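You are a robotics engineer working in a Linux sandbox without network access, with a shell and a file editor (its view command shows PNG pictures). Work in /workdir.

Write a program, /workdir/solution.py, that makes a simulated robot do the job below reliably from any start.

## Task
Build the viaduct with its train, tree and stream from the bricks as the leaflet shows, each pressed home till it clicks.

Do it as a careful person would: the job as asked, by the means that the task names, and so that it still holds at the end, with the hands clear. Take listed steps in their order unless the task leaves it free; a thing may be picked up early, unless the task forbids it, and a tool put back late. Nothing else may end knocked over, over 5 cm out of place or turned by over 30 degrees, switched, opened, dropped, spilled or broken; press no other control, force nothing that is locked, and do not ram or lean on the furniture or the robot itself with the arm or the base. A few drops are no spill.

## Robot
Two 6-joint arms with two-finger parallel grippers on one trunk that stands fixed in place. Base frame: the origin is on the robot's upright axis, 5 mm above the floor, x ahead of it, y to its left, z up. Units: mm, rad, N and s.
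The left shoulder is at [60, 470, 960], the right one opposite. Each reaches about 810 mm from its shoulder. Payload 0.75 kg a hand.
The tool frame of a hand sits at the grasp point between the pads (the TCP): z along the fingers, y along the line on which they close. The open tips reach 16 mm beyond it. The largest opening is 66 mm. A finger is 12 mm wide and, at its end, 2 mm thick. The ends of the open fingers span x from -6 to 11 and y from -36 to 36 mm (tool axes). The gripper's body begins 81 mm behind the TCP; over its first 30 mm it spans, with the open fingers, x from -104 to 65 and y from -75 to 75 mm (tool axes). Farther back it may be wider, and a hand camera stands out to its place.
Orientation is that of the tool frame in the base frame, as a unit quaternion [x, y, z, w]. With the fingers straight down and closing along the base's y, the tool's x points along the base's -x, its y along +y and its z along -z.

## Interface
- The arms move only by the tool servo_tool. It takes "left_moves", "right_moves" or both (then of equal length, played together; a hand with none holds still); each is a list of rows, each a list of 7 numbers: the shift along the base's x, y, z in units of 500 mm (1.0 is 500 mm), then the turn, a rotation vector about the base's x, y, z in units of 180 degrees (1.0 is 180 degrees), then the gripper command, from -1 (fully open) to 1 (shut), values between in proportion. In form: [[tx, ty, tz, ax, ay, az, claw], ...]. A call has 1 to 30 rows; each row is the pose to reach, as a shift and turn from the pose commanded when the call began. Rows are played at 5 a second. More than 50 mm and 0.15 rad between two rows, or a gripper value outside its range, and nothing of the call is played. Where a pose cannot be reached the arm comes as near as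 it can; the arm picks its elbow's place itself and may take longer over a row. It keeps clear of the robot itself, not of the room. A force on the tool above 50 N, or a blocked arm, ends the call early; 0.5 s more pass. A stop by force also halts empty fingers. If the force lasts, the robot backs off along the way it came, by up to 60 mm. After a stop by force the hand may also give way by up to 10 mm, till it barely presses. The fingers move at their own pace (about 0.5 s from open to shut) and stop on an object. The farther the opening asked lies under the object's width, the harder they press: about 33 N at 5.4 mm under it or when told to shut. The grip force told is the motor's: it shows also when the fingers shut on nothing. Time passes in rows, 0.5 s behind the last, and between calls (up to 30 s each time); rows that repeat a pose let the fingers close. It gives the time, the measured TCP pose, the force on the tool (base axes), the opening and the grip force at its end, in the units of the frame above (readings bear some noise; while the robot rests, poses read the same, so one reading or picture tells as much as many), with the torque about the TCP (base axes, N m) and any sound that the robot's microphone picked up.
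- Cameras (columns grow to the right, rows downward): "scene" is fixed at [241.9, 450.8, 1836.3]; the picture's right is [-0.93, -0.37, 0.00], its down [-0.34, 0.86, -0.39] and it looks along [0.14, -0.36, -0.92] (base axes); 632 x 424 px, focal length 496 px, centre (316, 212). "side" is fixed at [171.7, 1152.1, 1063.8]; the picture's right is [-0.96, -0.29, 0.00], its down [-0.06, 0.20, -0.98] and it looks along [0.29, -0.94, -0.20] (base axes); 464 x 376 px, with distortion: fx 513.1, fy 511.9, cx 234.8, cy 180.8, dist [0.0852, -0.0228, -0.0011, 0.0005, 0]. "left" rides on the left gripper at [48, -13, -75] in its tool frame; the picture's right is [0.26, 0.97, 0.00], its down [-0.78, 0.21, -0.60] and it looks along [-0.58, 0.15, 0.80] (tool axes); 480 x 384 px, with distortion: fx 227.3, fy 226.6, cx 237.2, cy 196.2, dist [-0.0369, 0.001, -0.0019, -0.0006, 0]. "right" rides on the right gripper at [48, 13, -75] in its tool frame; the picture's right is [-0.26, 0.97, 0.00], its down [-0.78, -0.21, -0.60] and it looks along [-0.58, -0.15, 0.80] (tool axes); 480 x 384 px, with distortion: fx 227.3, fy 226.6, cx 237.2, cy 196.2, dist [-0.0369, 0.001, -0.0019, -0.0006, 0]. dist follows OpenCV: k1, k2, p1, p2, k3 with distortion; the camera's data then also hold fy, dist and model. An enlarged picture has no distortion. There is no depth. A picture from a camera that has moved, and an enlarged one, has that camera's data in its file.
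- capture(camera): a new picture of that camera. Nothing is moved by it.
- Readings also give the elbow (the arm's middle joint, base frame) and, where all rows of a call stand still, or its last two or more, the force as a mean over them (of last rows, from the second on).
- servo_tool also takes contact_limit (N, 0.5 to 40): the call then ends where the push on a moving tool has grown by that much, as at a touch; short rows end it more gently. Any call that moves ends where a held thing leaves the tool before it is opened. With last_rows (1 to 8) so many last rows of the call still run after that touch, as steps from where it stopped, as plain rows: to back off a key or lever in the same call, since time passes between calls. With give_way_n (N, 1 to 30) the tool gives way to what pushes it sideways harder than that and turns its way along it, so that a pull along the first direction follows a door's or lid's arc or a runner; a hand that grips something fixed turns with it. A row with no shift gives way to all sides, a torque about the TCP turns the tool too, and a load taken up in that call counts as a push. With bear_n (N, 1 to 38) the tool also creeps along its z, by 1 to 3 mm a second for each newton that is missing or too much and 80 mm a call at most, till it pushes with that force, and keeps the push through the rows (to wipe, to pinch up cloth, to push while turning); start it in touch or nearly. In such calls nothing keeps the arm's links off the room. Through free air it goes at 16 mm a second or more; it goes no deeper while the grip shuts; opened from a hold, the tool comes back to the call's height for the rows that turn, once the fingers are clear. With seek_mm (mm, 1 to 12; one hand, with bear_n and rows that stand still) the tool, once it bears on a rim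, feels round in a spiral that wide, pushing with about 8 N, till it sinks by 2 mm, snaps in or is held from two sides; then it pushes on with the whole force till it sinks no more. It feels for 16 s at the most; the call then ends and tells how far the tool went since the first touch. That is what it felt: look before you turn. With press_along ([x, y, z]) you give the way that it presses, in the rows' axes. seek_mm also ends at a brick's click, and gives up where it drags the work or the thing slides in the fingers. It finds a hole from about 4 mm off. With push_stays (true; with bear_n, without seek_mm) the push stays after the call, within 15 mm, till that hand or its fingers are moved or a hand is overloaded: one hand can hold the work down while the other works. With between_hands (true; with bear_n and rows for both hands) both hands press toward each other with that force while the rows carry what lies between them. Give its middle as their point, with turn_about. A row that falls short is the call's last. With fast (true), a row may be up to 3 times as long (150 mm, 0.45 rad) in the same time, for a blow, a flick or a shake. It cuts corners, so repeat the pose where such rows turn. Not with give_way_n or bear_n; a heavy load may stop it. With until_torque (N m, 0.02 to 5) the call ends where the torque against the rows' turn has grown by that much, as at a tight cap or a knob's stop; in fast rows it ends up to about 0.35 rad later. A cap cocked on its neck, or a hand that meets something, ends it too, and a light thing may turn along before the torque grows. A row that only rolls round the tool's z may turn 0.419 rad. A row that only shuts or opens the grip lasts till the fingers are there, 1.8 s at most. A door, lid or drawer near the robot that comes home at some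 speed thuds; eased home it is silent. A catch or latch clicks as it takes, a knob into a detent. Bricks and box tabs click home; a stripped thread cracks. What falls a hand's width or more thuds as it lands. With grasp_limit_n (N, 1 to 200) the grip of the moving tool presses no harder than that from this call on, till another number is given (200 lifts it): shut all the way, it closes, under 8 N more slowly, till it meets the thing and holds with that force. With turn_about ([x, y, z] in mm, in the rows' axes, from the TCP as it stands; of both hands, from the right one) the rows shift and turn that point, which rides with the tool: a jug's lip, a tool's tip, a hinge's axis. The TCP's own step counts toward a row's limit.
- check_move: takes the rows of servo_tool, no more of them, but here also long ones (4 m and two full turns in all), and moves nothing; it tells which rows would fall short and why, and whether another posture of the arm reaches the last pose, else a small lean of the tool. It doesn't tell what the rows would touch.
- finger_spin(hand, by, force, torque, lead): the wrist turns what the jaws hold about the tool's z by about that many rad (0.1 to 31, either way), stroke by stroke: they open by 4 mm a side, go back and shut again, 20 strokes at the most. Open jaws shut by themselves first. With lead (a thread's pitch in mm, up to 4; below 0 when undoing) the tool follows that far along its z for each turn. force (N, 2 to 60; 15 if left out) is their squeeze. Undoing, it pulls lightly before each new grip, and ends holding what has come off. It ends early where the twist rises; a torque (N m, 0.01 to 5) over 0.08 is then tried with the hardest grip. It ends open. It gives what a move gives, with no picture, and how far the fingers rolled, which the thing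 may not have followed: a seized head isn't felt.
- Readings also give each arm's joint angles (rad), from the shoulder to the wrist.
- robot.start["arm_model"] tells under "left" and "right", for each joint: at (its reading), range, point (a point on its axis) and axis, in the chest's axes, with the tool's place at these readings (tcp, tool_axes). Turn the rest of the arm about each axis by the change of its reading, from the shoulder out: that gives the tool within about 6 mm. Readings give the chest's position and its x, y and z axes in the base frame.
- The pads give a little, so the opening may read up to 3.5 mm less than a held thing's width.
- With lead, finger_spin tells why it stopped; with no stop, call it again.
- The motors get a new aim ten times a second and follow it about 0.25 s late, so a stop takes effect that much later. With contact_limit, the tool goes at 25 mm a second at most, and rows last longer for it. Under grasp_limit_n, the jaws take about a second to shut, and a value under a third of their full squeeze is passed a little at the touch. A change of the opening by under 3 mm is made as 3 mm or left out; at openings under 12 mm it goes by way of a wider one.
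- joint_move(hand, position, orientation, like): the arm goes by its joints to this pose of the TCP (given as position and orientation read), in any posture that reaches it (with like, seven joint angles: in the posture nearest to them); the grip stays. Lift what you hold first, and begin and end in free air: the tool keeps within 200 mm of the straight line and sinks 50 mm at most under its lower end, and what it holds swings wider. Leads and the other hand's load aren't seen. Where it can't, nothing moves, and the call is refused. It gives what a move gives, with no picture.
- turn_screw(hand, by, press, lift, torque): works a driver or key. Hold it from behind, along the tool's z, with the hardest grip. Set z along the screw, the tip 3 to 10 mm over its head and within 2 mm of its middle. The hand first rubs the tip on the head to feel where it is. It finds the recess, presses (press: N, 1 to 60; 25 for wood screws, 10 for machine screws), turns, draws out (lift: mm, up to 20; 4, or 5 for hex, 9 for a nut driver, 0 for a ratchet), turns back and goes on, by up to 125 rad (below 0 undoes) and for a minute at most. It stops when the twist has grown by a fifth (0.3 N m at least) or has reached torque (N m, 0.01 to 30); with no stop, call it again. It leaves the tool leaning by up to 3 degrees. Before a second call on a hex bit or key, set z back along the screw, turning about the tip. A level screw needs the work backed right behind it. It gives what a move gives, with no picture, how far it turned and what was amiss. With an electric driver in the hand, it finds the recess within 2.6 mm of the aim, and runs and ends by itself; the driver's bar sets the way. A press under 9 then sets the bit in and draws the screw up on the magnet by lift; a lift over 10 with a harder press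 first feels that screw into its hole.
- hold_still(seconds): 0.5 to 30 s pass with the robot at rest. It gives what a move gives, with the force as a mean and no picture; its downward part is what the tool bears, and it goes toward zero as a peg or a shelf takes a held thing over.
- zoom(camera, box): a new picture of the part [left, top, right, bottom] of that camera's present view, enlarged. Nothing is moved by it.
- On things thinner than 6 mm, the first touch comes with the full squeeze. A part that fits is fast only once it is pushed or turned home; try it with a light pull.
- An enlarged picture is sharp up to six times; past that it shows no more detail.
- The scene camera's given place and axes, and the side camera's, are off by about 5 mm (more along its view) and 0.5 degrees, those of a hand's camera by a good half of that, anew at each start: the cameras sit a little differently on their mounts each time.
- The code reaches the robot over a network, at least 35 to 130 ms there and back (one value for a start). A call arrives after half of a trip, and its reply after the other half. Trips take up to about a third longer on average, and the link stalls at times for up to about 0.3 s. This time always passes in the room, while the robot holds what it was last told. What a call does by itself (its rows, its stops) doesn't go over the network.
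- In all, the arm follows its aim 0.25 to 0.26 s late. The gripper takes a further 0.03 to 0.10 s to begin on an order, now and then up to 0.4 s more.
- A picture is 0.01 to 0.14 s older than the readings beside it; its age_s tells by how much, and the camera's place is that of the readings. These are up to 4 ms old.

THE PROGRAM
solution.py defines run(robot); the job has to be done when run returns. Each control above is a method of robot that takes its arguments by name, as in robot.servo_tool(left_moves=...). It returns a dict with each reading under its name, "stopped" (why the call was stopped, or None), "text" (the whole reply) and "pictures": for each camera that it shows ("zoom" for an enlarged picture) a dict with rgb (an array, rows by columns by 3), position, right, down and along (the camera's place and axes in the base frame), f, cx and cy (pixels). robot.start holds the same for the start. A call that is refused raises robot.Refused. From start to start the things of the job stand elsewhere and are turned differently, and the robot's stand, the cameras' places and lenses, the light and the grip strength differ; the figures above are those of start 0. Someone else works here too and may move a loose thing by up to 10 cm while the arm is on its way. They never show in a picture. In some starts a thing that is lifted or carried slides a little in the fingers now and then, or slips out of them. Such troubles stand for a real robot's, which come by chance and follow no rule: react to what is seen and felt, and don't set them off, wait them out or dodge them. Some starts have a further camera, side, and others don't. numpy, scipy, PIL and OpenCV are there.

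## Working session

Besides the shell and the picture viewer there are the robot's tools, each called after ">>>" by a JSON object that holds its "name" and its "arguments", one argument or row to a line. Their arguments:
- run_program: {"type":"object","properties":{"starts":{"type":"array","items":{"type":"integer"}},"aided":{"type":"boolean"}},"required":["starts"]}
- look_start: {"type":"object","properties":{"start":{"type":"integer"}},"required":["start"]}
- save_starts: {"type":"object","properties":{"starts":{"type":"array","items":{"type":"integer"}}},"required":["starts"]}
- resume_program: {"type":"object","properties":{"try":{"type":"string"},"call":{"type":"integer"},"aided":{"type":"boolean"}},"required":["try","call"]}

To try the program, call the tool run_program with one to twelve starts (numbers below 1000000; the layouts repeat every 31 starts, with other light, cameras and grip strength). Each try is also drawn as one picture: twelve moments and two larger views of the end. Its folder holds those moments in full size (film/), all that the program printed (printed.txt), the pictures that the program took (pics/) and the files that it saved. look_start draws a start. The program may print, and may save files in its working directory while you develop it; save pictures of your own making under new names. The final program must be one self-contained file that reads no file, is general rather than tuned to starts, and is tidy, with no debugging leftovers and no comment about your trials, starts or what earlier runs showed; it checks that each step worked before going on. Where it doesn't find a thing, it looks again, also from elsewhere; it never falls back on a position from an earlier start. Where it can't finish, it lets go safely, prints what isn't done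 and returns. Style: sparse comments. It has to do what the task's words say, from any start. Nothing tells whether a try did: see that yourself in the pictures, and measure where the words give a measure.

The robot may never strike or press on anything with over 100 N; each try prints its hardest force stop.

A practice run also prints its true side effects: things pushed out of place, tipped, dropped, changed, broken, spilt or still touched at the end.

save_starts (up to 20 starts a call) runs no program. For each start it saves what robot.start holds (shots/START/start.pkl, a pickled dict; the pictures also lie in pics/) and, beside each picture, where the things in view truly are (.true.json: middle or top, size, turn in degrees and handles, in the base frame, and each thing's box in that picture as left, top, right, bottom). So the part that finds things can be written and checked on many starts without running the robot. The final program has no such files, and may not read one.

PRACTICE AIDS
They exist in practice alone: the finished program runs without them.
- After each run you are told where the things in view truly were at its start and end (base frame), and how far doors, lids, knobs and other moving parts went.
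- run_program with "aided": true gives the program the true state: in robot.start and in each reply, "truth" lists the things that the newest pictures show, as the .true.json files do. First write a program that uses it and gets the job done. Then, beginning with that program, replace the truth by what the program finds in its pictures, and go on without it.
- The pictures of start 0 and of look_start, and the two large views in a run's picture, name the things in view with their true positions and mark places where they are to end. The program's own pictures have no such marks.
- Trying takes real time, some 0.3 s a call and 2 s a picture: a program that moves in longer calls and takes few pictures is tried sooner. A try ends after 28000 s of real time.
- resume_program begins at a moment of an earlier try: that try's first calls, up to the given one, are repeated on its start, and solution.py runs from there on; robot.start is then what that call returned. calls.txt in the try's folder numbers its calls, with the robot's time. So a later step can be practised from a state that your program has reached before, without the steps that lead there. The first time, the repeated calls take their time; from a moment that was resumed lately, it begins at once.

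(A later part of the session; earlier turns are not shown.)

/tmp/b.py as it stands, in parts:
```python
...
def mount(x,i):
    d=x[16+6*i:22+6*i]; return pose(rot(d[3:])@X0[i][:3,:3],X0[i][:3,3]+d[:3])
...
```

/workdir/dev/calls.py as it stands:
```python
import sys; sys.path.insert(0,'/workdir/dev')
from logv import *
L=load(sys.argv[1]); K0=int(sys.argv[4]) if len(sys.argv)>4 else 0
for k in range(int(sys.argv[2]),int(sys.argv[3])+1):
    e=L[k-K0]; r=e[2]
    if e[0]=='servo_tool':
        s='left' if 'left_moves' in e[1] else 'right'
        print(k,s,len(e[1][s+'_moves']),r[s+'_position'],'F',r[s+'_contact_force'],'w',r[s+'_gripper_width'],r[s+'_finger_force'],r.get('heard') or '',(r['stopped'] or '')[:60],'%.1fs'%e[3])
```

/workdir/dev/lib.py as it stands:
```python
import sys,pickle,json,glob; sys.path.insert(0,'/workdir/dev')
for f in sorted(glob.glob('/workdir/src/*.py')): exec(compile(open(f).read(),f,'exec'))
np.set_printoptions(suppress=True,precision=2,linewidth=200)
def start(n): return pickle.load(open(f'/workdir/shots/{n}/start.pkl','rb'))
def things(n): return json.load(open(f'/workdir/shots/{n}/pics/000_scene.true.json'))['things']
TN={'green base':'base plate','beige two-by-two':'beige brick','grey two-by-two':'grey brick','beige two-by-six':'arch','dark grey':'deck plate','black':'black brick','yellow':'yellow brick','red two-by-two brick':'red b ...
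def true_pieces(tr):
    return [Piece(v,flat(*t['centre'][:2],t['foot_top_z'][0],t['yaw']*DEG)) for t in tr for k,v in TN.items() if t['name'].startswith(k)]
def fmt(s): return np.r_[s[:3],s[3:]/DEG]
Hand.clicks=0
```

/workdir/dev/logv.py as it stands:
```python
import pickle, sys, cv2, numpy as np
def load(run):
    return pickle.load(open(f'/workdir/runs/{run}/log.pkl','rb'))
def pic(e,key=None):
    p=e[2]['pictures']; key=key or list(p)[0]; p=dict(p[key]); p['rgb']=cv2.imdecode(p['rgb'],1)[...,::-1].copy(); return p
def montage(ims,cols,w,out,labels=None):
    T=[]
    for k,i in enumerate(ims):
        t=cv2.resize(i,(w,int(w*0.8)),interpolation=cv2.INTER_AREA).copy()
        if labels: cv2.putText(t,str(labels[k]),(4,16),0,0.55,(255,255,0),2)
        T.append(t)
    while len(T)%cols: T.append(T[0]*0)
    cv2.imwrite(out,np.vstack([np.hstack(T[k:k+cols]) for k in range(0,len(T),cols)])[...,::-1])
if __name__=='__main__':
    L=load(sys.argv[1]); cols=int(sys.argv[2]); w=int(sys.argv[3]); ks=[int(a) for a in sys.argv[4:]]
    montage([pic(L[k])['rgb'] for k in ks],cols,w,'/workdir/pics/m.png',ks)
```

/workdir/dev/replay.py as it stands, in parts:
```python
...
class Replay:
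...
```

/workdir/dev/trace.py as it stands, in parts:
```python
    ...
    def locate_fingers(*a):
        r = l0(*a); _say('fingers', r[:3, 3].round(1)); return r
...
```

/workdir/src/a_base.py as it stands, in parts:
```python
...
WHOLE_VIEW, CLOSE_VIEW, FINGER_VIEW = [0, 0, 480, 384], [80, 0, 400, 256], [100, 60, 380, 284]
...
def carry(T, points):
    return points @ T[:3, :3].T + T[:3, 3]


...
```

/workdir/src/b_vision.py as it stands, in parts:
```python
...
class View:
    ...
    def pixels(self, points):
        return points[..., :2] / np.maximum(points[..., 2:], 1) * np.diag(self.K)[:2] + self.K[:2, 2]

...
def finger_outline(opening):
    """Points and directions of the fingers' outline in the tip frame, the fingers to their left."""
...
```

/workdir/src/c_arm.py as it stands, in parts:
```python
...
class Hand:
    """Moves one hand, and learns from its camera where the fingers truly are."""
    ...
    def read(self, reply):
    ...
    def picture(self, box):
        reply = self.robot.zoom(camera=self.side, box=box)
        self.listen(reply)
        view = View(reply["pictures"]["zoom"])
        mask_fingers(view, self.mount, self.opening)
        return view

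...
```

>>> {"name": "run_program", "arguments": {
  "starts": [70,75,77,69,82,86,79,72],
  "aided": true
}}

```text
start 70: the program ran to its end; ended at 788 s after 738 calls; force stops 0; side effects: none; picture: runs/022_start70/film.png
truly, at the start (base frame, mm): green base plate middle [414.0, -39.0, 754.0], turned 77.0 degrees; beige two-by-two brick middle [389.0, 115.0, 760.0], turned -9.0 degrees; beige two-by-two brick middle [308.0, -298.0, 760.0], turned 59.0 degrees; beige two-by-two brick middle [533.0, -229.0, 760.0], turned -17.0 degrees; grey two-by-two brick middle [564.0, -4.0, 760.0], turned 24.0 degrees; grey two-by-two brick middle [550.0, -399.0, 760.0], turned 12.0 degrees; grey two-by-two brick middle [595.0, -178.0, 760.0], turned -45.0 degrees; beige two-by-six arch brick middle [365.0, -290.0, 760.0], turned -103.0 degrees; beige two-by-six arch brick middle [319.0, -215.0, 760.0], turned -105.0 degrees; dark grey two-by-four building plate middle [696.0, 181.0, 754.0], turned -45.0 degrees; dark grey two-by-four building plate middle [550.0, 264.0, 754.0], turned -24.0 degrees; dark grey two-by-four building plate middle [491.0, 134.0, 754.0], turned 45.0 degrees; black two-by-four brick middle [531.0, -297.0, 760.0], turned -86.0 degrees; yellow two-by-three brick middle [441.0, 252.0, 760.0], turned -101.0 degrees; red two-by-two brick middle [474.0, -382.0, 760.0], turned -60.0 degrees; red two-by-two sloped brick middle [391.0, 179.0, 760.0], turned 170.0 degrees
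truly, at the end (base frame, mm): green base plate middle [462.0, -38.0, 754.0], turned 85.0 degrees; beige two-by-two brick middle [486.0, 56.0, 766.0], turned 175.0 degrees; beige two-by-two brick middle [470.0, -135.0, 766.0], turned -95.0 degrees; beige two-by-two brick middle [478.0, -40.0, 766.0], turned -5.0 degrees; grey two-by-two brick middle [470.0, -135.0, 786.0], turned -5.0 degrees; grey two-by-two brick middle [478.0, -40.0, 786.0], turned 175.0 degrees; grey two-by-two brick middle [486.0, 56.0, 786.0], turned -5.0 degrees; beige two-by-six arch brick middle [482.0, 8.0, 805.0], turned -95.0 degrees; beige two-by-six arch brick middle [474.0, -88.0, 805.0], turned 85.0 degrees; dark grey two-by-four building plate middle [473.0, -104.0, 818.0], turned 85.0 degrees; dark grey two-by-four building plate middle [484.0, 24.0, 818.0], turned -95.0 degrees; dark grey two-by-four building plate middle [478.0, -40.0, 818.0], turned 85.0 degrees; black two-by-four brick middle [477.0, -56.0, 830.0], turned -95.0 degrees; yellow two-by-three brick middle [483.0, 16.0, 830.0], turned -95.0 degrees; red two-by-two brick middle [478.0, -40.0, 850.0], turned 85.0 degrees; red two-by-two sloped brick middle [475.0, -72.0, 850.0], turned -95.0 degrees
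While setting the beige brick in place: no studs where the beige brick should be. Looking again.
While setting the red slope in place: it does not find its studs. Looking again.
While setting the lime round brick in place: no studs where the lime round brick should be. Looking again.
While setting the lime round brick in place: no studs where the lime round brick should be. Looking again.
While setting the lime round brick in place: no studs where the lime round brick should be. Looking again.
While setting the lime round brick in place: no studs where the lime round brick should be. Looking again.
EXC ~~~~~~~~~~^^
  File "solution.py", line 1624, in _r
    if NREC[0]>5: raise RuntimeError('too many troubles')
                  ^^^^^^^^^^^^^^^^^^^^^^^^^^^^^^^^^^^^^^^
RuntimeError: too many troubles

start 75: the program ran to its end; ended at 851 s after 641 calls; force stops 0; side effects: none; picture: runs/022_start75/film.png
truly, at the start (base frame, mm): green base plate middle [394.0, 6.0, 756.0], turned -173.0 degrees; beige two-by-two brick middle [471.0, 220.0, 762.0], turned 88.0 degrees; beige two-by-two brick middle [300.0, -258.0, 762.0], turned 27.0 degrees; beige two-by-two brick middle [472.0, -237.0, 762.0], turned 132.0 degrees; grey two-by-two brick middle [550.0, -18.0, 762.0], turned 7.0 degrees; grey two-by-two brick middle [393.0, -130.0, 762.0], turned 115.0 degrees; grey two-by-two brick middle [474.0, 137.0, 762.0], turned 20.0 degrees; beige two-by-six arch brick middle [374.0, -234.0, 762.0], turned -93.0 degrees; beige two-by-six arch brick middle [316.0, -167.0, 762.0], turned -95.0 degrees; dark grey two-by-four building plate middle [422.0, 298.0, 756.0], turned 153.0 degrees; dark grey two-by-four building plate middle [609.0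, 163.0, 756.0], turned -61.0 degrees; dark grey two-by-four building plate middle [619.0, 319.0, 756.0], turned 47.0 degrees; black two-by-four brick middle [562.0, -296.0, 762.0], turned 130.0 degrees; yellow two-by-three brick middle [336.0, 281.0, 762.0], turned 46.0 degrees; red two-by-two brick middle [487.0, -178.0, 762.0], turned -120.0 degrees; red two-by-two sloped brick middle [399.0, 234.0, 762.0], turned -64.0 degrees
truly, at the end (base frame, mm): green base plate middle [404.0, 5.0, 756.0], turned -176.0 degrees; beige two-by-two brick middle [307.0, 14.0, 768.0], turned 4.0 degrees; beige two-by-two brick middle [403.0, 21.0, 768.0], turned 4.0 degrees; beige two-by-two brick middle [499.0, 28.0, 768.0], turned 4.0 degrees; grey two-by-two brick middle [499.0, 28.0, 788.0], turned 94.0 degrees; grey two-by-two brick middle [403.0, 21.0, 788.0], turned 94.0 degrees; grey two-by-two brick middle [307.0, 14.0, 788.0], turned 94.0 degrees; beige two-by-six arch brick middle [355.0, 18.0, 807.0], turned -176.0 degrees; beige two-by-six arch brick middle [451.0, 24.0, 807.0], turned 4.0 degrees; dark grey two-by-four building plate middle [339.0, 16.0, 820.0], turned -176.0 degrees; dark grey two-by-four building plate middle [467.0, 25.0, 820.0], turned 4.0 degrees; dark grey two-by-four building plate middle [403.0, 21.0, 820.0], turned 4.0 degrees; black two-by-four brick middle [419.0, 22.0, 833.0], turned -176.0 degrees; yellow two-by-three brick middle [347.0, 17.0, 833.0], turned -176.0 degrees; red two-by-two brick middle [403.0, 21.0, 852.0], turned 4.0 degrees; red two-by-two sloped brick middle [435.0, 23.0, 852.0], turned 4.0 degrees
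While setting the grey brick in place: no studs where the grey brick should be. Looking again.

start 77: the program ran to its end; ended at 517 s after 421 calls; force stops 0; side effects: none; picture: runs/022_start77/film.png
truly, at the start (base frame, mm): green base plate middle [382.0, 186.0, 738.0], turned -180.0 degrees; beige two-by-two brick middle [408.0, 271.0, 745.0], turned -177.0 degrees; beige two-by-two brick middle [452.0, -134.0, 745.0], turned 91.0 degrees; beige two-by-two brick middle [549.0, 37.0, 745.0], turned -47.0 degrees; grey two-by-two brick middle [463.0, 55.0, 745.0], turned -46.0 degrees; grey two-by-two brick middle [525.0, -168.0, 745.0], turned 106.0 degrees; grey two-by-two brick middle [569.0, 225.0, 745.0], turned -87.0 degrees; beige two-by-six arch brick middle [594.0, -57.0, 745.0], turned 81.0 degrees; beige two-by-six arch brick middle [338.0, 37.0, 745.0], turned -15.0 degrees; dark grey two-by-four building plate middle [484.0, 367.0, 738.0], turned 4.0 degrees; dark grey two-by-four building plate middle [296.0, 472.0, 738.0], turned -1.0 degrees; dark grey two-by-four building plate middle [568.0, 398.0, 738.0], turned 94.0 degrees; black two-by-four brick middle [383.0, -155.0, 745.0], turned -155.0 degrees; yellow two-by-three brick middle [535.0, 465.0, 745.0], turned -161.0 degrees; red two-by-two brick middle [348.0, -81.0, 745.0], turned 166.0 degrees; red two-by-two sloped brick middle [267.0, 348.0, 745.0], turned 63.0 degrees
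truly, at the end (base frame, mm): green base plate middle [394.0, 180.0, 738.0], turned -179.0 degrees; beige two-by-two brick middle [490.0, 165.0, 751.0], turned 0.0 degrees; beige two-by-two brick middle [298.0, 164.0, 751.0], turned 1.0 degrees; beige two-by-two brick middle [394.0, 164.0, 751.0], turned -179.0 degrees; grey two-by-two brick middle [394.0, 165.0, 770.0], turned 1.0 degrees; grey two-by-two brick middle [298.0, 164.0, 770.0], turned 1.0 degrees; grey two-by-two brick middle [490.0, 165.0, 770.0], turned 90.0 degrees; beige two-by-six arch brick middle [346.0, 164.0, 790.0], turned -179.0 degrees; beige two-by-six arch brick middle [442.0, 165.0, 790.0], turned 1.0 degrees; dark grey two-by-four building plate middle [485.0, 373.0, 738.0], turned 4.0 degrees; dark grey two-by-four building plate middle [296.0, 471.0, 738.0], turned -1.0 degrees; dark grey two-by-four building plate middle [568.0, 398.0, 738.0], turned 94.0 degrees; black two-by-four brick middle [383.0, -155.0, 745.0], turned -155.0 degrees; yellow two-by-three brick middle [535.0, 465.0, 745.0], turned -161.0 degrees; red two-by-two brick middle [348.0, -81.0, 745.0], turned 166.0 degrees; red two-by-two sloped brick middle [380.0, 373.0, 745.0], turned -60.0 degrees
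While setting the grey brick in place: stopped in row 3 (left hand): the held thing left the tool; the commanded pose is now the measured one. Looking again.
While setting the deck plate in place: the fingers did not get hold of it. Looking again.
While setting the deck plate in place: the fingers did not get hold of it. Looking again.
While setting the deck plate in place: the fingers did not get hold of it. Looking again.
While setting the deck plate in place: the fingers did not get hold of it. Looking again.
While setting the deck plate in place: the fingers did not get hold of it. Looking again.
EXC ~~~~~~~~~~^^
  File "solution.py", line 1624, in _r
    if NREC[0]>5: raise RuntimeError('too many troubles')
                  ^^^^^^^^^^^^^^^^^^^^^^^^^^^^^^^^^^^^^^^
RuntimeError: too many troubles

start 69: the program ran to its end; ended at 689 s after 545 calls; force stops 0; side effects: none; picture: runs/022_start69/film.png
truly, at the start (base frame, mm): green base plate middle [367.0, 49.0, 754.0], turned 84.0 degrees; beige two-by-two brick middle [602.0, 215.0, 760.0], turned 170.0 degrees; beige two-by-two brick middle [454.0, -161.0, 760.0], turned -156.0 degrees; beige two-by-two brick middle [338.0, -99.0, 760.0], turned 110.0 degrees; grey two-by-two brick middle [584.0, 37.0, 760.0], turned -150.0 degrees; grey two-by-two brick middle [284.0, 61.0, 760.0], turned -105.0 degrees; grey two-by-two brick middle [593.0, -53.0, 760.0], turned 57.0 degrees; beige two-by-six arch brick middle [350.0, -257.0, 760.0], turned 154.0 degrees; beige two-by-six arch brick middle [300.0, -159.0, 760.0], turned -3.0 degrees; dark grey two-by-four building plate middle [628.0, 313.0, 754.0], turned 97.0 degrees; dark grey two-by-four building plate middle [438.0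, 319.0, 754.0], turned -96.0 degrees; dark grey two-by-four building plate middle [507.0, 206.0, 754.0], turned 1.0 degrees; black two-by-four brick middle [576.0, -125.0, 760.0], turned -33.0 degrees; yellow two-by-three brick middle [355.0, 342.0, 760.0], turned -94.0 degrees; red two-by-two brick middle [252.0, -235.0, 760.0], turned 54.0 degrees; red two-by-two sloped brick middle [356.0, 271.0, 760.0], turned -84.0 degrees
truly, at the end (base frame, mm): green base plate middle [369.0, 35.0, 754.0], turned 89.0 degrees; beige two-by-two brick middle [386.0, 131.0, 767.0], turned 89.0 degrees; beige two-by-two brick middle [383.0, -61.0, 767.0], turned 179.0 degrees; beige two-by-two brick middle [385.0, 35.0, 767.0], turned 89.0 degrees; grey two-by-two brick middle [385.0, 35.0, 786.0], turned -91.0 degrees; grey two-by-two brick middle [386.0, 131.0, 786.0], turned 89.0 degrees; grey two-by-two brick middle [383.0, -61.0, 786.0], turned 89.0 degrees; beige two-by-six arch brick middle [386.0, 83.0, 805.0], turned 89.0 degrees; beige two-by-six arch brick middle [384.0, -13.0, 805.0], turned -91.0 degrees; dark grey two-by-four building plate middle [384.0, -29.0, 818.0], turned 89.0 degrees; dark grey two-by-four building plate middle [386.0, 99.0, 818.0], turned 89.0 degrees; dark grey two-by-four building plate middle [385.0, 35.0, 818.0], turned -91.0 degrees; black two-by-four brick middle [384.0, 19.0, 831.0], turned 89.0 degrees; yellow two-by-three brick middle [386.0, 91.0, 831.0], turned -91.0 degrees; red two-by-two brick middle [385.0, 35.0, 850.0], turned 179.0 degrees; red two-by-two sloped brick middle [384.0, 3.0, 850.0], turned -91.0 degrees

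start 82: the program ran to its end; ended at 661 s after 520 calls; force stops 0; side effects: none; picture: runs/022_start82/film.png
truly, at the start (base frame, mm): green base plate middle [370.0, 60.0, 741.0], turned 95.0 degrees; beige two-by-two brick middle [568.0, 281.0, 747.0], turned 21.0 degrees; beige two-by-two brick middle [465.0, -177.0, 747.0], turned 91.0 degrees; beige two-by-two brick middle [460.0, -117.0, 747.0], turned 28.0 degrees; grey two-by-two brick middle [460.0, 143.0, 747.0], turned -21.0 degrees; grey two-by-two brick middle [531.0, -52.0, 747.0], turned 107.0 degrees; grey two-by-two brick middle [577.0, 106.0, 747.0], turned 96.0 degrees; beige two-by-six arch brick middle [404.0, -194.0, 747.0], turned -84.0 degrees; beige two-by-six arch brick middle [336.0, -137.0, 747.0], turned -86.0 degrees; dark grey two-by-four building plate middle [566.0, 396.0, 741.0], turned 171.0 degrees; dark grey two-by-four building plate middle [410.0, 345.0, 741.0], turned 160.0 degrees; dark grey two-by-four building plate middle [488.0, 363.0, 741.0], turned 101.0 degrees; black two-by-four brick middle [585.0, -124.0, 747.0], turned -6.0 degrees; yellow two-by-three brick middle [486.0, 266.0, 747.0], turned -93.0 degrees; red two-by-two brick middle [486.0, -241.0, 747.0], turned -45.0 degrees; red two-by-two sloped brick middle [348.0, 207.0, 747.0], turned -69.0 degrees
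truly, at the end (base frame, mm): green base plate middle [367.0, 52.0, 741.0], turned 97.0 degrees; beige two-by-two brick middle [372.0, 149.0, 754.0], turned -83.0 degrees; beige two-by-two brick middle [394.0, -41.0, 754.0], turned -173.0 degrees; beige two-by-two brick middle [383.0, 54.0, 754.0], turned -174.0 degrees; grey two-by-two brick middle [372.0, 149.0, 773.0], turned 6.0 degrees; grey two-by-two brick middle [394.0, -41.0, 773.0], turned 97.0 degrees; grey two-by-two brick middle [383.0, 54.0, 773.0], turned 96.0 degrees; beige two-by-six arch brick middle [388.0, 6.0, 792.0], turned -83.0 degrees; beige two-by-six arch brick middle [377.0, 102.0, 792.0], turned -83.0 degrees; dark grey two-by-four building plate middle [390.0, -9.0, 805.0], turned 97.0 degrees; dark grey two-by-four building plate middle [375.0, 118.0, 805.0], turned 97.0 degrees; dark grey two-by-four building plate middle [383.0, 54.0, 805.0], turned -84.0 degrees; black two-by-four brick middle [384.0, 38.0, 818.0], turned 96.0 degrees; yellow two-by-three brick middle [376.0, 110.0, 818.0], turned 97.0 degrees; red two-by-two brick middle [383.0, 54.0, 837.0], turned 96.0 degrees; red two-by-two sloped brick middle [386.0, 22.0, 837.0], turned -84.0 degrees
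While setting the yellow brick in place: no studs where the yellow brick should be. Looking again.

start 86: the program ran to its end; ended at 649 s after 547 calls; force stops 0; side effects: none; picture: runs/022_start86/film.png
truly, at the start (base frame, mm): green base plate middle [418.0, 10.0, 742.0], turned 80.0 degrees; beige two-by-two brick middle [473.0, 153.0, 748.0], turned -68.0 degrees; beige two-by-two brick middle [514.0, -272.0, 748.0], turned 168.0 degrees; beige two-by-two brick middle [438.0, -312.0, 748.0], turned -166.0 degrees; grey two-by-two brick middle [538.0, 109.0, 748.0], turned 41.0 degrees; grey two-by-two brick middle [564.0, -346.0, 748.0], turned 75.0 degrees; grey two-by-two brick middle [590.0, -108.0, 748.0], turned 49.0 degrees; beige two-by-six arch brick middle [404.0, -166.0, 748.0], turned -102.0 degrees; beige two-by-six arch brick middle [332.0, -170.0, 748.0], turned -102.0 degrees; dark grey two-by-four building plate middle [680.0, 248.0, 742.0], turned 26.0 degrees; dark grey two-by-four building plate middle [445.0, 243.0, 742.0], turned -9.0 degrees; dark grey two-by-four building plate middle [623.0, 181.0, 742.0], turned -13.0 degrees; black two-by-four brick middle [557.0, -226.0, 748.0], turned -23.0 degrees; yellow two-by-three brick middle [516.0, 232.0, 748.0], turned -76.0 degrees; red two-by-two brick middle [380.0, -254.0, 748.0], turned -96.0 degrees; red two-by-two sloped brick middle [417.0, 322.0, 748.0], turned -156.0 degrees
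truly, at the end (base frame, mm): green base plate middle [423.0, 29.0, 742.0], turned 80.0 degrees; beige two-by-two brick middle [455.0, 121.0, 755.0], turned -10.0 degrees; beige two-by-two brick middle [422.0, -69.0, 755.0], turned 170.0 degrees; beige two-by-two brick middle [438.0, 26.0, 755.0], turned 170.0 degrees; grey two-by-two brick middle [455.0, 121.0, 774.0], turned 80.0 degrees; grey two-by-two brick middle [438.0, 26.0, 774.0], turned 80.0 degrees; grey two-by-two brick middle [422.0, -69.0, 774.0], turned 80.0 degrees; beige two-by-six arch brick middle [430.0, -21.0, 793.0], turned -100.0 degrees; beige two-by-six arch brick middle [447.0, 73.0, 793.0], turned 80.0 degrees; dark grey two-by-four building plate middle [427.0, -37.0, 806.0], turned 80.0 degrees; dark grey two-by-four building plate middle [449.0, 89.0, 806.0], turned -100.0 degrees; dark grey two-by-four building plate middle [438.0, 26.0, 806.0], turned -100.0 degrees; black two-by-four brick middle [436.0, 10.0, 819.0], turned 80.0 degrees; yellow two-by-three brick middle [448.0, 81.0, 819.0], turned -100.0 degrees; red two-by-two brick middle [438.0, 26.0, 838.0], turned 170.0 degrees; red two-by-two sloped brick middle [433.0, -6.0, 838.0], turned -100.0 degrees

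start 79: the program ran to its end; ended at 653 s after 563 calls; force stops 0; side effects: none; picture: runs/022_start79/film.png
truly, at the start (base frame, mm): green base plate middle [412.0, 153.0, 753.0], turned 94.0 degrees; beige two-by-two brick middle [534.0, 435.0, 759.0], turned -15.0 degrees; beige two-by-two brick middle [440.0, -8.0, 759.0], turned -98.0 degrees; beige two-by-two brick middle [370.0, -133.0, 759.0], turned 11.0 degrees; grey two-by-two brick middle [648.0, 117.0, 759.0], turned -77.0 degrees; grey two-by-two brick middle [514.0, -154.0, 759.0], turned -167.0 degrees; grey two-by-two brick middle [643.0, 194.0, 759.0], turned -18.0 degrees; beige two-by-six arch brick middle [625.0, -1.0, 759.0], turned -73.0 degrees; beige two-by-six arch brick middle [374.0, -42.0, 759.0], turned -88.0 degrees; dark grey two-by-four building plate middle [476.0, 440.0, 753.0], turned 95.0 degrees; dark grey two-by-four building plate middle [413.0, 435.0, 753.0], turned -90.0 degrees; dark grey two-by-four building plate middle [586.0, 368.0, 753.0], turned 18.0 degrees; black two-by-four brick middle [516.0, -83.0, 759.0], turned -134.0 degrees; yellow two-by-three brick middle [354.0, 318.0, 759.0], turned -101.0 degrees; red two-by-two brick middle [430.0, -82.0, 759.0], turned -53.0 degrees; red two-by-two sloped brick middle [409.0, 349.0, 759.0], turned 144.0 degrees
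truly, at the end (base frame, mm): green base plate middle [427.0, 124.0, 753.0], turned 96.0 degrees; beige two-by-two brick middle [433.0, 221.0, 766.0], turned -174.0 degrees; beige two-by-two brick middle [443.0, 125.0, 766.0], turned -175.0 degrees; beige two-by-two brick middle [452.0, 30.0, 766.0], turned 6.0 degrees; grey two-by-two brick middle [452.0, 30.0, 785.0], turned -84.0 degrees; grey two-by-two brick middle [443.0, 125.0, 785.0], turned 5.0 degrees; grey two-by-two brick middle [433.0, 221.0, 785.0], turned -84.0 degrees; beige two-by-six arch brick middle [447.0, 78.0, 804.0], turned -84.0 degrees; beige two-by-six arch brick middle [438.0, 173.0, 804.0], turned -84.0 degrees; dark grey two-by-four building plate middle [436.0, 189.0, 817.0], turned -84.0 degrees; dark grey two-by-four building plate middle [443.0, 125.0, 817.0], turned 95.0 degrees; dark grey two-by-four building plate middle [449.0, 62.0, 817.0], turned -84.0 degrees; black two-by-four brick middle [444.0, 109.0, 830.0], turned -85.0 degrees; yellow two-by-three brick middle [437.0, 181.0, 830.0], turned -84.0 degrees; red two-by-two brick middle [443.0, 125.0, 849.0], turned -84.0 degrees; red two-by-two sloped brick middle [446.0, 93.0, 849.0], turned -85.0 degrees
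While setting the lime round brick in place: no studs where the lime round brick should be. Looking again.

start 72: the program ran to its end; ended at 773 s after 648 calls; force stops 0; side effects: none; picture: runs/022_start72/film.png
truly, at the start (base frame, mm): green base plate middle [331.0, 165.0, 742.0], turned 58.0 degrees; beige two-by-two brick middle [529.0, 288.0, 748.0], turned -113.0 degrees; beige two-by-two brick middle [537.0, -200.0, 748.0], turned -13.0 degrees; beige two-by-two brick middle [286.0, -128.0, 748.0], turned 71.0 degrees; grey two-by-two brick middle [501.0, 75.0, 748.0], turned -170.0 degrees; grey two-by-two brick middle [275.0, -188.0, 748.0], turned -76.0 degrees; grey two-by-two brick middle [466.0, 125.0, 748.0], turned 89.0 degrees; beige two-by-six arch brick middle [523.0, -98.0, 748.0], turned -77.0 degrees; beige two-by-six arch brick middle [298.0, -26.0, 748.0], turned -63.0 degrees; dark grey two-by-four building plate middle [543.0, 397.0, 742.0], turned 2.0 degrees; dark grey two-by-four building plate middle [553.0, 454.0, 742.0], turned 179.0 degrees; dark grey two-by-four building plate middle [429.0, 440.0, 742.0], turned -10.0 degrees; black two-by-four brick middle [383.0, -161.0, 748.0], turned 43.0 degrees; yellow two-by-three brick middle [295.0, 422.0, 748.0], turned -89.0 degrees; red two-by-two brick middle [475.0, -183.0, 748.0], turned -30.0 degrees; red two-by-two sloped brick middle [301.0, 367.0, 748.0], turned -9.0 degrees
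truly, at the end (base frame, mm): green base plate middle [331.0, 147.0, 742.0], turned 60.0 degrees; beige two-by-two brick middle [269.0, 72.0, 755.0], turned -30.0 degrees; beige two-by-two brick middle [366.0, 238.0, 755.0], turned -30.0 degrees; beige two-by-two brick middle [318.0, 155.0, 755.0], turned 60.0 degrees; grey two-by-two brick middle [318.0, 155.0, 774.0], turned -30.0 degrees; grey two-by-two brick middle [366.0, 238.0, 774.0], turned 60.0 degrees; grey two-by-two brick middle [269.0, 72.0, 774.0], turned 150.0 degrees; beige two-by-six arch brick middle [342.0, 196.0, 793.0], turned -120.0 degrees; beige two-by-six arch brick middle [293.0, 113.0, 793.0], turned 60.0 degrees; dark grey two-by-four building plate middle [318.0, 155.0, 806.0], turned 60.0 degrees; dark grey two-by-four building plate middle [350.0, 210.0, 806.0], turned 60.0 degrees; dark grey two-by-four building plate middle [285.0, 99.0, 806.0], turned 60.0 degrees; black two-by-four brick middle [326.0, 168.0, 819.0], turned 60.0 degrees; yellow two-by-three brick middle [290.0, 106.0, 819.0], turned 60.0 degrees; red two-by-two brick middle [318.0, 154.0, 838.0], turned -30.0 degrees; red two-by-two sloped brick middle [334.0, 182.0, 838.0], turned 60.0 degrees
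While setting the beige brick in place: no studs where the beige brick should be. Looking again.
```

```bash
cd /workdir && python3 dev/tr.py 022_start70 022_start77 | cut -c1-220 | tail -90
```

```text
--- 022_start70
 survey 19/19 |
#25 #27 T:no studs where the beige brick should be survey 19/19 | 12 5 9pf 5
#152 lift r grey c2.9 ln-12 o20 P18 o1 g1.9/0.5 !click P18 g1.2/0.4 | 9pf 7 5 4
#303 S(8 2 2 -0 0 -1) | 4 R 4 5 4pf 4
#412 lift l red slope c11.9 ln28 o48 #514 T:it does not find its studs survey 5/5 | R R 10 5
#601 drag l blue plate c9.2 ln45 |
#608 S(4 -6 13 -0 0 0) | 12f R 8
#685 #687 T:no studs where the lime round brick should be survey 1/1 | " "
#736 #738 T:no studs where the lime round brick should be RuntimeError: too many troubles END real=1624 |
--- 022_start77
 survey 19/19 | R R 5 7 R 4 9pf 11 R
#197 lift l grey c0.5 ln-0 !stopped in row 3 (left hand): the held thing left the tool; the commanded pose is now the measured o #203 T:stopped in row 3 (left hand): the held thing left  survey 14/14 | 7 5
#265 drag r arch c4.7 ln30 | R 9
#313 lift l deck plate c1.0 ln-0 #318 T:the fingers did not get hold of it survey 11/11 | " " "
#416 lift l deck plate c1.0 ln-0 #421 T:the fingers did not get hold of it RuntimeError: too many troubles END real=924 |
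```

```bash
cd /workdir && cat dev/tr.py dev/st.py dev/sv.py; ls runs/022_start70 runs/022_start70/film
```

```text
# compact digest of a run's trace; uneventful moves are shown as peck counts only (-a: all)
import sys,re
ALL='-a' in sys.argv
for run in [a for a in sys.argv[1:] if a!='-a']:
    lines=['']; n=0
    def flush():
        global n
        if n: lines[-1]+=' o%d'%n; n=0
    for l in open(f'/workdir/runs/{run}/trace.txt'):
        w=l.split()
        if not l.startswith('#'):
            if w and not l.startswith(' ') and 'Error' in l: flush(); lines[-1]+=' '+l.rstrip()[:150]
            continue
        if w[1]=='off': n+=1; continue
        if w[1] in('reach','fingers','Traceback'): continue
        if w[1]=='sight':
            v=[float(a) for a in re.findall(r'-?\d+\.\d*',l)]
            if max(map(abs,v))>6: flush(); lines[-1]+=' S(%s)'%' '.join('%.0f'%a for a in v)
            continue
        flush()
        if w[1]=='==': lines.append(w[0])
        elif w[1] in('lift','drag'): lines[-1]+=' %s %s %s c%s ln%s'%('lift' if w[1]=='lift' else 'drag',w[2][0],' '.join(w[3:w.index('cost')]).replace(' brick',''),w[w.index('cost')+1],w[w.index('lean')+1])
        elif w[1]=='press': lines[-1]+=' P'+w[2][:2]
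        elif w[1]=='gap': lines[-1]+=' g'+w[2]
        elif w[1]=='!': lines[-1]+=' !'+' '.join(a for a in w[2:] if a!='None')[:100]
        elif w[1]=='survey': lines[-1]+=' survey %s/%s'%(w[2],w[4])
        elif w[1]=='TROUBLE': lines[-1]+=' '+w[0]+' T:'+' '.join(w[2:])[:50]
        else: lines[-1]+=' '+' '.join(w[1:])[:70]
    flush(); out='--- '+run; last=None
    for l in lines:
        m=re.fullmatch(r'#\d+ lift \w [a-z ]+ c\S+ ln\S+( o(\d+)( P\d+ o\d)?( g\S+)? !click P\d+ g\S+)?( END.*)?',l); key=re.sub(r'#\d+','',l)
        if m and not ALL and int(m[2] or 0)<20: out+=' '+(m[2] or 'R')+('p' if m[3] else '')+('f' if m[4] else '')+(m[5] or '')
        elif key==last: out+=' "'
        else: out+='\n'+l+' |'
        last=key
    print(out)
# exec me: state(run,k) -> builder, hand, view as they were at picture k; draw(view,hand,pieces)
exec(open('/workdir/dev/lib.py').read()); from replay import *
from copy import deepcopy
_s=open('/workdir/dev/trace.py').read(); exec(_s[_s.index('def _rich'):_s.index('def _ck')])
_cache={}
def opened(run):
    if run not in _cache: _cache[run]=(load(run),)+pickle.load(open(f'/workdir/runs/{run}/pk.pkl','rb'))
    return _cache[run]
def state(run,k):
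    L,K0,PK=opened(run); r=Replay(L); r.k=k-K0-1; b=_rich(PK[k],{},r); e=L[k-K0]
    if e[1]['camera']=='scene': return b,None,View(pic(e))
    h=[h for h in b.hands if h.side==e[1]['camera']][0]
    return b,h,h.picture(0)
def draw(view,camera,pieces,im=None,s=2):
    im=cv2.resize(view.rgb,None,fx=s,fy=s,interpolation=cv2.INTER_CUBIC) if im is None else im
    for p in pieces:
        P=carry(p.T,p.studs); ok=in_sight(view,camera,P,pieces)
        for u in view.pixels(carry(inv(camera),P[ok])): cv2.circle(im,tuple(int(a) for a in (u+.5)*s),3,(255,0,255),-1)
    return im
if __name__=='__main__' and len(sys.argv)>3 and sys.argv[0].endswith('st.py'):
    ims=[]; w=int(sys.argv[1]); lab=[]
    for a in sys.argv[2:]:
        if 'start' in a: run=a; continue
        a=min(k for k in opened(run)[2] if k>=int(a)); b,h,v=state(run,a); lab.append(a)
        if h and h.held: h.held.T=h.tip()@h.hold
        ims.append(draw(v,h.camera() if h else v.T,b.site.model+b.site.loose))
    montage(ims,min(len(ims),max(1,1500//w)),w,'/workdir/pics/m.png',lab)
# sv.py RUN[:k] ... : redo survey offline, draw top view with rings and names -> pics/m.png
exec(open('/workdir/dev/st.py').read())
def redo(arg):
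    run,*k=arg.split(':'); L=load(run); got={}
    global gather_rings
    g0=gather_rings
    def gather_rings(views,z): r=g0(views,z); got.update(views=views,z=z,rings=r); return r
    if k:
        b=state(run,max(a for a in opened(run)[2] if a<=int(k[0]) and L[a-opened(run)[1]][0]=='capture'))[0]; s,r=b.site,b.robot
    else:
        r=Replay(L); r.k=[i for i,e in enumerate(L) if e[0]=='capture'][0]-1; s=Site(TABLE_GUESS)
    try: s.survey(r)
    except Trouble as e: print(e)
    gather_rings=g0; return s,got
def top(s,got,low=(220,-380),high=(760,560),step=.7):
    low,high=np.array(low),np.array(high); z=got['z']; im=None
    for v in got['views']:
        a=v.from_above(v.rgb,inv(v.T),z,low,high,step); m=v.from_above(np.pad(v.clear[1:-1,1:-1],1),inv(v.T),z,low,high,step)>.99
        im=a*0 if im is None else im; im[m]=a[m]
    im=np.ascontiguousarray(im.transpose(1,0,2)[::-1,::-1]); px=lambda p:tuple(int(a) for a in ((high-p[:2])/step)[::-1]); eye=v.T[:3,3]
    for p,w in zip(*got['rings']): cv2.circle(im,px(p),3 if w>.6 else 2,(255,0,255) if w>.6 else (0,255,255),-1)
    for p in s.loose+s.model[:1]:
        if p.T is None: continue
        c=carry(p.T,np.array([[-1,-1,1],[1,-1,1],[1,1,1],[-1,1,1]])*np.r_[p.half,p.height]); c=eye+(c-eye)*(z-eye[2])/(c[:,2:]-eye[2])
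        cv2.polylines(im,[np.array([px(a) for a in c])],True,(255,255,0)); cv2.putText(im,p.name[:7],px(c.mean(0)+(28,20,0)),0,.55,(255,255,255),2)
    return im
if sys.argv[0].endswith('sv.py'):
    cv2.imwrite('/workdir/pics/m.png',np.vstack([top(*redo(a)) for a in sys.argv[1:]])[...,::-1])
runs/022_start70:
calls.txt
ck.pkl
film
film.png
log.pkl
pics
pk.pkl
printed.txt
solution.py
trace.txt

runs/022_start70/film:
00_0s.png
01_40s.png
02_76s.png
03_100s.png
04_145s.png
05_206s.png
06_291s.png
07_405s.png
08_554s.png
09_652s.png
10_749s.png
11_788s.png
```

```bash
cd /workdir && python3 dev/st.py 500 022_start70 687 704 022_start77 315 316 201 && sed -n '/^#313/,/^#345/p' runs/022_start77/trace.txt | cut -c1-200; python3 dev/calls.py 022_start77 313 320; python3 dev/calls.py 022_start77 197 205;  sed -n '/^#197/,/^#225/p' runs/022_start77/trace.txt | cut -c1-200
```

```text
#313   gap 1.0/0.3 sh 0.99
#313 == ('deck plate', 3) t=425 real=778
#315   sight deck plate [-0.7 -0.1  0. ] hand [ 0.3  0.2 -0.4]
#315 lift left:place deck plate cost 1.0 [485. 362.] 4 lean -0 -> [459. 160. 795.]
#316   reach [ 1.1 -0.2  0. ]
#318 TROUBLE the fingers did not get hold of it
#338 survey 11 of 11 table 730.7 [394. 176.]
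#338 == ('deck plate', 3) t=441 real=810
#340   sight deck plate [-0.4 -0.2 -0.2] hand [ 0.1  0.1 -0.2]
#340 lift left:place deck plate cost 1.0 [485. 363.] 4 lean -0 -> [458. 160. 795.]
#341   reach [-1.3  0.1  0.4]
#343 TROUBLE the fingers did not get hold of it
#363 survey 11 of 11 table 730.7 [394. 176.]
#363 == ('deck plate', 3) t=461 real=843
#365   sight deck plate [-0.4 -0.  -0.1] hand [0.1 0.  0.1]
#365 lift left:place deck plate cost 1.0 [486. 364.] 4 lean -0 -> [459. 160. 795.]
#369   reach [ 0.4  1.7 -0.1]
#371 TROUBLE the fingers did not get hold of it
#391 survey 11 of 11 table 730.7 [394. 176.]
#391 == ('deck plate', 3) t=484 real=878
#393   sight deck plate [ 0.5 -0.1 -0.1] hand [ 0.1 -0.   0. ]
#393 lift left:place deck plate cost 1.0 [486. 367.] -177 lean -0 -> [458. 160. 795.]
#394   reach [ 0.4  0.1 -0.9]
#396 TROUBLE the fingers did not get hold of it
#416 survey 11 of 11 table 730.7 [394. 176.]
#416 == ('deck plate', 3) t=503 real=910
#418   sight deck plate [-0.3  0.  -0. ] hand [ 0.1 -0.   0. ]
#418 lift left:place deck plate cost 1.0 [486. 368.] 4 lean -0 -> [458. 160. 795.]
#419   reach [-0.5  0.6 -0.7]
#421 TROUBLE the fingers did not get hold of it
#421 Traceback (most recent call last):
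  File "solution.py", line 1617, in run
    else: _run(SPY)
          ~~~~^^^^^
  File "solution.py", line 1521, in run
    builder.build()
    ~~~~~~~~~~~~~^^
  File "solution.py", line 1261, in build
    self.persist(self.bring, f"setting the {name} in place")
    ~~~~~~~~~~~~^^^^^^^^^^^^^^^^^^^^^^^^^^^^^^^^^^^^^^^^^^^^
  File "solution.py", line 1272, in persist
    self.recover()
    ~~~~~~~~~~~~^^
  File "solution.py", line 1624, in _r
    if NREC[0]>5: raise RuntimeError('too many troubles')
                  ^^^^^^^^^^^^^^^^^^^^^^^^^^^^^^^^^^^^^^^
RuntimeError: too many troubles

#421 END real=924
314 left 27 [487.2, 367.9, 793.1] F [-0.2, -0.5, 1.1] w 45.4 0.0   5.3s
316 left 3 [487.9, 365.9, 755.9] F [0.9, 0.1, 2.0] w 45.4 0.1   1.2s
317 left 1 [487.9, 365.7, 755.9] F [0.0, 0.2, 2.5] w 23.4 25.3   4.2s
318 left 1 [487.7, 365.6, 755.3] F [0.8, -1.3, 1.5] w 46.4 0.0   1.7s
319 left 3 [488.4, 365.4, 793.6] F [-0.6, -0.8, -3.9] w 46.4 0.1   1.2s
197 right 3 [310.6, -28.4, 793.7] F [-0.4, 0.7, -3.6] w 45.4 0.1   1.2s
198 right 27 [52.0, -243.8, 1033.1] F [0.5, 4.2, 1.8] w 65.5 0.0   5.8s
199 left 27 [309.6, -19.7, 800.6] F [-0.8, 2.9, 2.1] w 45.4 0.2   5.5s
201 left 3 [308.6, -24.9, 765.9] F [-1.9, 5.0, 2.7] w 45.4 0.0   1.2s
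202 left 1 [309.0, -26.5, 765.7] F [-4.8, 8.3, 1.7] w 30.4 25.3   2.7s
203 left 3 [308.4, -25.5, 802.5] F [-3.1, 5.5, 0.3] w 0.0 17.8  stopped in row 3 (left hand): the held thing left the tool;  3.0s
204 left 4 [311.2, -30.9, 850.4] F [1.3, -3.1, -3.8] w 0.0 17.9   1.3s
#197 == ('grey brick', 13) t=268 real=498
#200   sight grey brick [ 1.2 -1.1  0.3] hand [ 0.6  1.1 -0.6]
#200 lift left:place grey brick cost 0.5 [311. -29.] -90 lean -0 -> [296. 161. 756.]
#201   reach [-0.   0.1  1.9]
#203   ! None stopped in row 3 (left hand): the held thing left the tool; the commanded pose is now the measured one
#203 TROUBLE stopped in row 3 (left hand): the held thing left the tool; the commanded pose is now the measured one
#223 survey 14 of 14 table 730.7 [392. 176.]
#223 == ('grey brick', 13) t=293 real=537
#225   sight grey brick [-0.1 -0.1  0.2] hand [-0.1 -0.1  0. ]
```

View /workdir/pics/m.png

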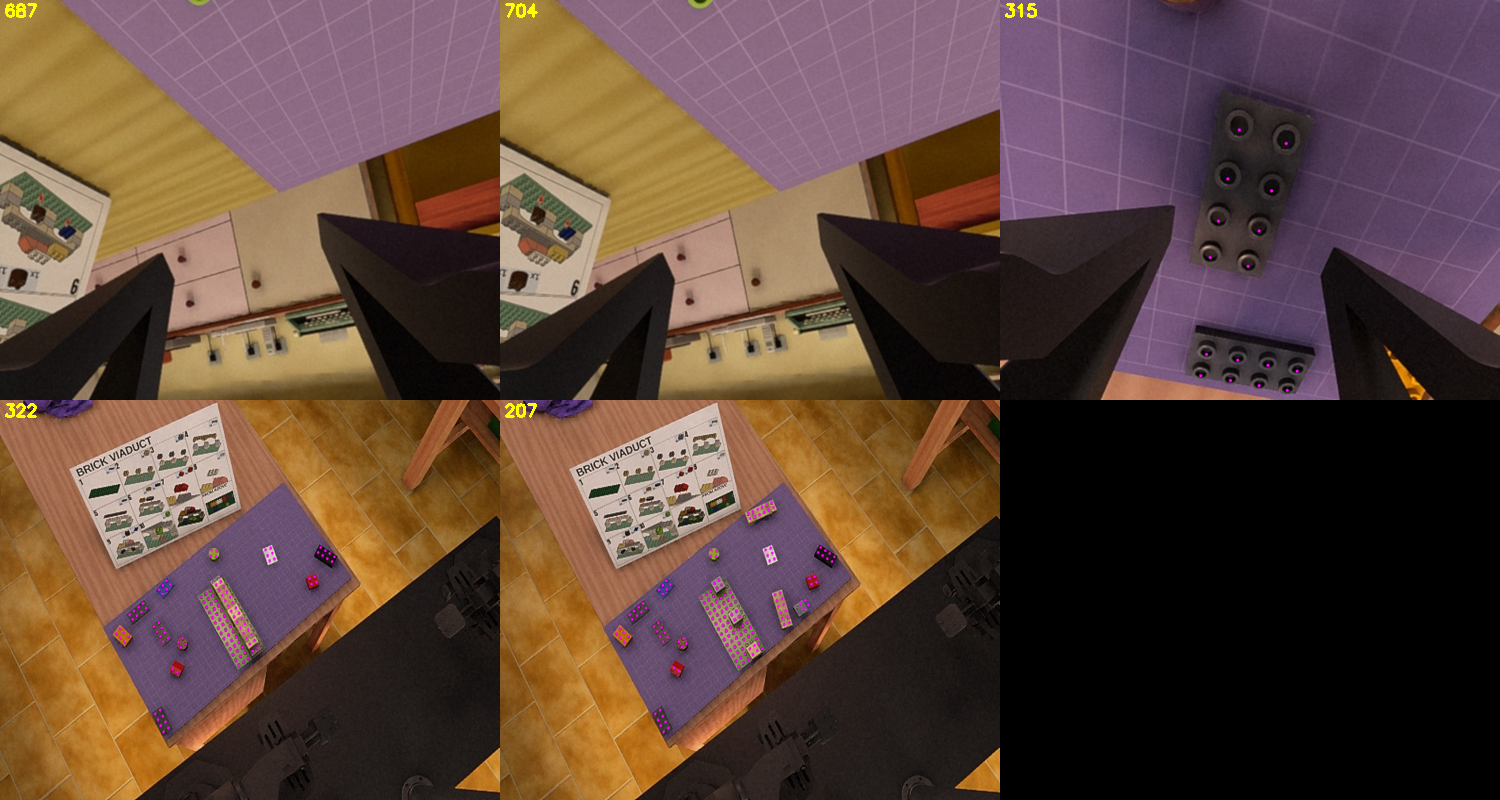

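```bash
cd /workdir && grep -h fingers runs/02[12]_*/trace.txt | tr '\n' ' '; echo; grep -n fingers runs/022_start77/trace.txt; cat dev/truth.py; cat dev/lib.py; cat dev/replay.py; grep -n "hold" runs/022_start77/trace.txt | awk 'NR%5==0' | cut -c1-200
```

```text
#22 fingers [ 42.5  14.5 -89.1] #27 fingers [ 45. -14. -89.] #21 fingers [ 48.8  14.3 -95.2] #26 fingers [ 42.8 -10.7 -87. ] #22 fingers [ 45.9  12.9 -91.3] #27 fingers [ 46.9 -15.1 -91.9] #24 fingers [ 45.6  14.5 -86.6] #29 fingers [ 42.4 -11.9 -87.9] #23 fingers [ 44.3  14.2 -89.2] #28 fingers [ 43.8 -14.  -91.1] #20 fingers [ 44.4  12.7 -90.7] #25 fingers [ 45.9 -12.  -90.3] #21 fingers [ 48.4   9.1 -91.1] #26 fingers [ 38.8 -11.3 -88.8] #23 fingers [ 45.9   9.2 -87.5] #28 fingers [ 42.1 -12.  -91.7] #25 fingers [ 44.3  13.6 -90.1] #30 fingers [ 42.5 -12.2 -92.8] #318 TROUBLE the fingers did not get hold of it #343 TROUBLE the fingers did not get hold of it #371 TROUBLE the fingers did not get hold of it #396 TROUBLE the fingers did not get hold of it #421 TROUBLE the fingers did not get hold of it #21 fingers [ 40.3  12.8 -87.4] #26 fingers [ 42.8 -10.9 -90.5] #21 fingers [ 45.4  13.6 -87.9] #26 fingers [ 44.  -12.  -89.9] #21 fingers [ 36.1  11.2 -84.6] #26 fingers [ 39.8 -11.2 -83.2] 
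2:#25 fingers [ 44.3  13.6 -90.1]
3:#30 fingers [ 42.5 -12.2 -92.8]
157:#318 TROUBLE the fingers did not get hold of it
163:#343 TROUBLE the fingers did not get hold of it
169:#371 TROUBLE the fingers did not get hold of it
175:#396 TROUBLE the fingers did not get hold of it
181:#421 TROUBLE the fingers did not get hold of it
# truth.py RUN a b : things whose true pose changed between pictures
import sys; sys.path.insert(0,'/workdir/dev')
from logv import *
L=load(sys.argv[1]); a,b=int(sys.argv[2]),int(sys.argv[3]); seen=[]
for k,e in enumerate(L[:b+1]):
    for t in e[2].get('truth') or []:
        c=np.array(t['centre'],float)
        if not any(n==t['name'] and np.abs(c-p).max()<2.5 for n,p in seen):
            seen.append((t['name'],c))
            if k>=a: print(k,e[1].get('camera'),t['name'][:22],c.round(1),t.get('yaw'),t.get('foot_top_z'))
import sys,pickle,json,glob; sys.path.insert(0,'/workdir/dev')
for f in sorted(glob.glob('/workdir/src/*.py')): exec(compile(open(f).read(),f,'exec'))
np.set_printoptions(suppress=True,precision=2,linewidth=200)
def start(n): return pickle.load(open(f'/workdir/shots/{n}/start.pkl','rb'))
def things(n): return json.load(open(f'/workdir/shots/{n}/pics/000_scene.true.json'))['things']
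TN={'green base':'base plate','beige two-by-two':'beige brick','grey two-by-two':'grey brick','beige two-by-six':'arch','dark grey':'deck plate','black':'black brick','yellow':'yellow brick','red two-by-two brick':'red brick','red two-by-two sloped':'red slope'}
def true_pieces(tr):
    return [Piece(v,flat(*t['centre'][:2],t['foot_top_z'][0],t['yaw']*DEG)) for t in tr for k,v in TN.items() if t['name'].startswith(k)]
def fmt(s): return np.r_[s[:3],s[3:]/DEG]
Hand.clicks=0
import sys; sys.path.insert(0,'/workdir/dev')
from logv import *
class Done(Exception): pass
def unpack(r):
    r=dict(r); r['pictures']={k:{**p,'rgb':cv2.imdecode(p['rgb'],1)[...,::-1].copy()} for k,p in r.get('pictures',{}).items()}; return r
class Replay:
    class Refused(Exception): pass
    def __init__(s,log,stop=None):
        s.full=log; s.start=unpack(log[0][2]); s.k=0; s.stop=stop or len(log)-1
    def __getattr__(s,name):
        def call(**kw):
            if s.k>=s.stop: raise Done()
            s.k+=1; e=s.full[s.k]
            if e[0]!=name: raise Done(f'diverged at {s.k}: {e[0]} vs {name}')
            return unpack(e[2])
        return call
21:#64   off [-0.09  0.02  3.48 -0.3   0.35  0.04] hold [ 1.5  0.9 10.5] sh 1.00 base [382.5 181. ] F 3.8
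33:#84   off [ 0.64 -2.7   4.18 -0.14 -0.51  0.55] hold [3.7 1.  9.9] sh 1.00 base [383.1 180.5] F 8.2
49:#115   off [ 0.14 -1.15  8.64 -0.13 -0.02  0.2 ] hold [-1.2  0.8  9.4] sh 0.96 base [384.6 178.7] F 1.9
61:#134   off [ 1.03  0.19  4.05  0.24 -0.14  0.01] hold [-0.4  0.9  9.1] sh 0.95 base [383.6 181.3] F 4.5
66:#144   off [ 0.2  -0.05  2.52 -0.46  0.76 -0.24] hold [-0.3  0.7  8.7] sh 0.96 base [388.5 177.7] F 6.5
81:#168   off [ 1.46 -0.37  3.83 -0.68  0.58  0.28] hold [ 0.1  0.9 10.4] sh 0.89 base [389.5 177.7] F 11.4
86:#178   off [-1.46  0.56  4.63  0.03 -0.   -0.02] hold [0.1 0.8 9.8] sh 0.92 base [391.3 176. ] F 6.5
109:#234   off [-1.5   1.07  5.74  0.11 -0.47 -0.01] hold [-1.1  0.8  8.3] sh 0.99 base [391.4 175.9] F 0.8
121:#253   off [ 0.56 -0.56 24.25  0.54  0.04 -0.58] hold [-0.8  0.8  8.9] sh 1.00 base [392.6 174.9] F -2.1
141:#293   off [ 5.49  0.23 33.86 -0.22  0.33 -0.46] hold [-1.1  1.  10.6] sh 0.99 base [391.6 175.8] F 0.2
146:#303   off [ 1.1  -0.26  4.47  0.11  0.16 -0.05] hold [-1.   1.1 10.6] sh 1.00 base [391.9 175.8] F 8.3
163:#343 TROUBLE the fingers did not get hold of it
```

```bash
cd /workdir && grep "lift" runs/022_start77/trace.txt | cut -c1-100 | head -14; cat > dev/t_fing.py <<'E'
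# t_fing.py RUN.. : finger fit drawn
exec(open('/workdir/dev/st.py').read())
ims=[];lab=[]
for run in sys.argv[1:]:
    L=load(run); r=Replay(L)
    for k,e in enumerate(L):
        if e[0]=='zoom' and e[1]['box']==FINGER_VIEW:
            h=Hand(r,e[1]['camera']); h.read(L[k-1][2]); r.k=k-1; v=h.picture(0)
            m=locate_fingers(v,h.mount,h.opening); print(run,k,h.side,h.opening,h.mount[:3,3],m[:3,3])
            im=cv2.resize(v.rgb,None,fx=2,fy=2,interpolation=cv2.INTER_CUBIC); im=(255*(im/255.)**.6).astype(np.uint8)
            for u in v.pixels(carry(inv(m),finger_outline(h.opening)[0])): cv2.circle(im,tuple(int(a) for a in (u+.5)*2),2,(255,0,255),-1)
            ims.append(im); lab.append(k)
montage(ims,2,750,'/workdir/pics/m.png',lab)
E
python3 dev/t_fing.py 022_start77
```

```text
#32 lift left:relay brown round brick cost 6.8 [410. 483.] 38 lean -0 -> [424. 322. 731.]
#41 lift left:relay red slope cost 9.2 [268. 345.] 63 lean 24 -> [382. 364. 731.]
#51 lift left:place beige brick cost 0.9 [409. 266.] 3 lean -0 -> [479. 166. 737.]
#70 lift left:place beige brick cost 3.9 [550.  31.] -47 lean 20 -> [382. 166. 737.]
#95 lift right:relay beige brick cost 7.1 [ 452. -140.] 0 lean -0 -> [312. -28. 731.]
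#106 lift left:place beige brick cost 0.8 [312. -28.] 90 lean -0 -> [289. 163. 737.]
#123 lift left:place grey brick cost 1.1 [571. 219.] 93 lean -0 -> [480. 165. 756.]
#157 lift left:place grey brick cost 0.9 [464.  49.] 134 lean -0 -> [388. 163. 756.]
#189 lift right:relay grey brick cost 6.9 [ 526. -175.] -165 lean -0 -> [312. -28. 731.]
#200 lift left:place grey brick cost 0.5 [311. -29.] -90 lean -0 -> [296. 161. 756.]
#225 lift left:place grey brick cost 0.5 [309. -15.] -180 lean -0 -> [296. 160. 756.]
#248 lift left:place arch cost 1.3 [338.  32.] -15 lean -0 -> [440. 159. 776.]
#274 lift right:relay arch cost 8.1 [ 531. -102.] 81 lean -12 -> [326.  14. 731.]
#287 lift left:place arch cost 1.3 [324.  14.] 89 lean -0 -> [344. 159. 776.]
022_start77 23 right 66.0 [ 45.8   11.65 -90.83] [ 44.35  13.55 -90.1 ]
022_start77 28 left 66.0 [ 44.68 -14.11 -92.55] [ 42.48 -12.23 -92.77]
```

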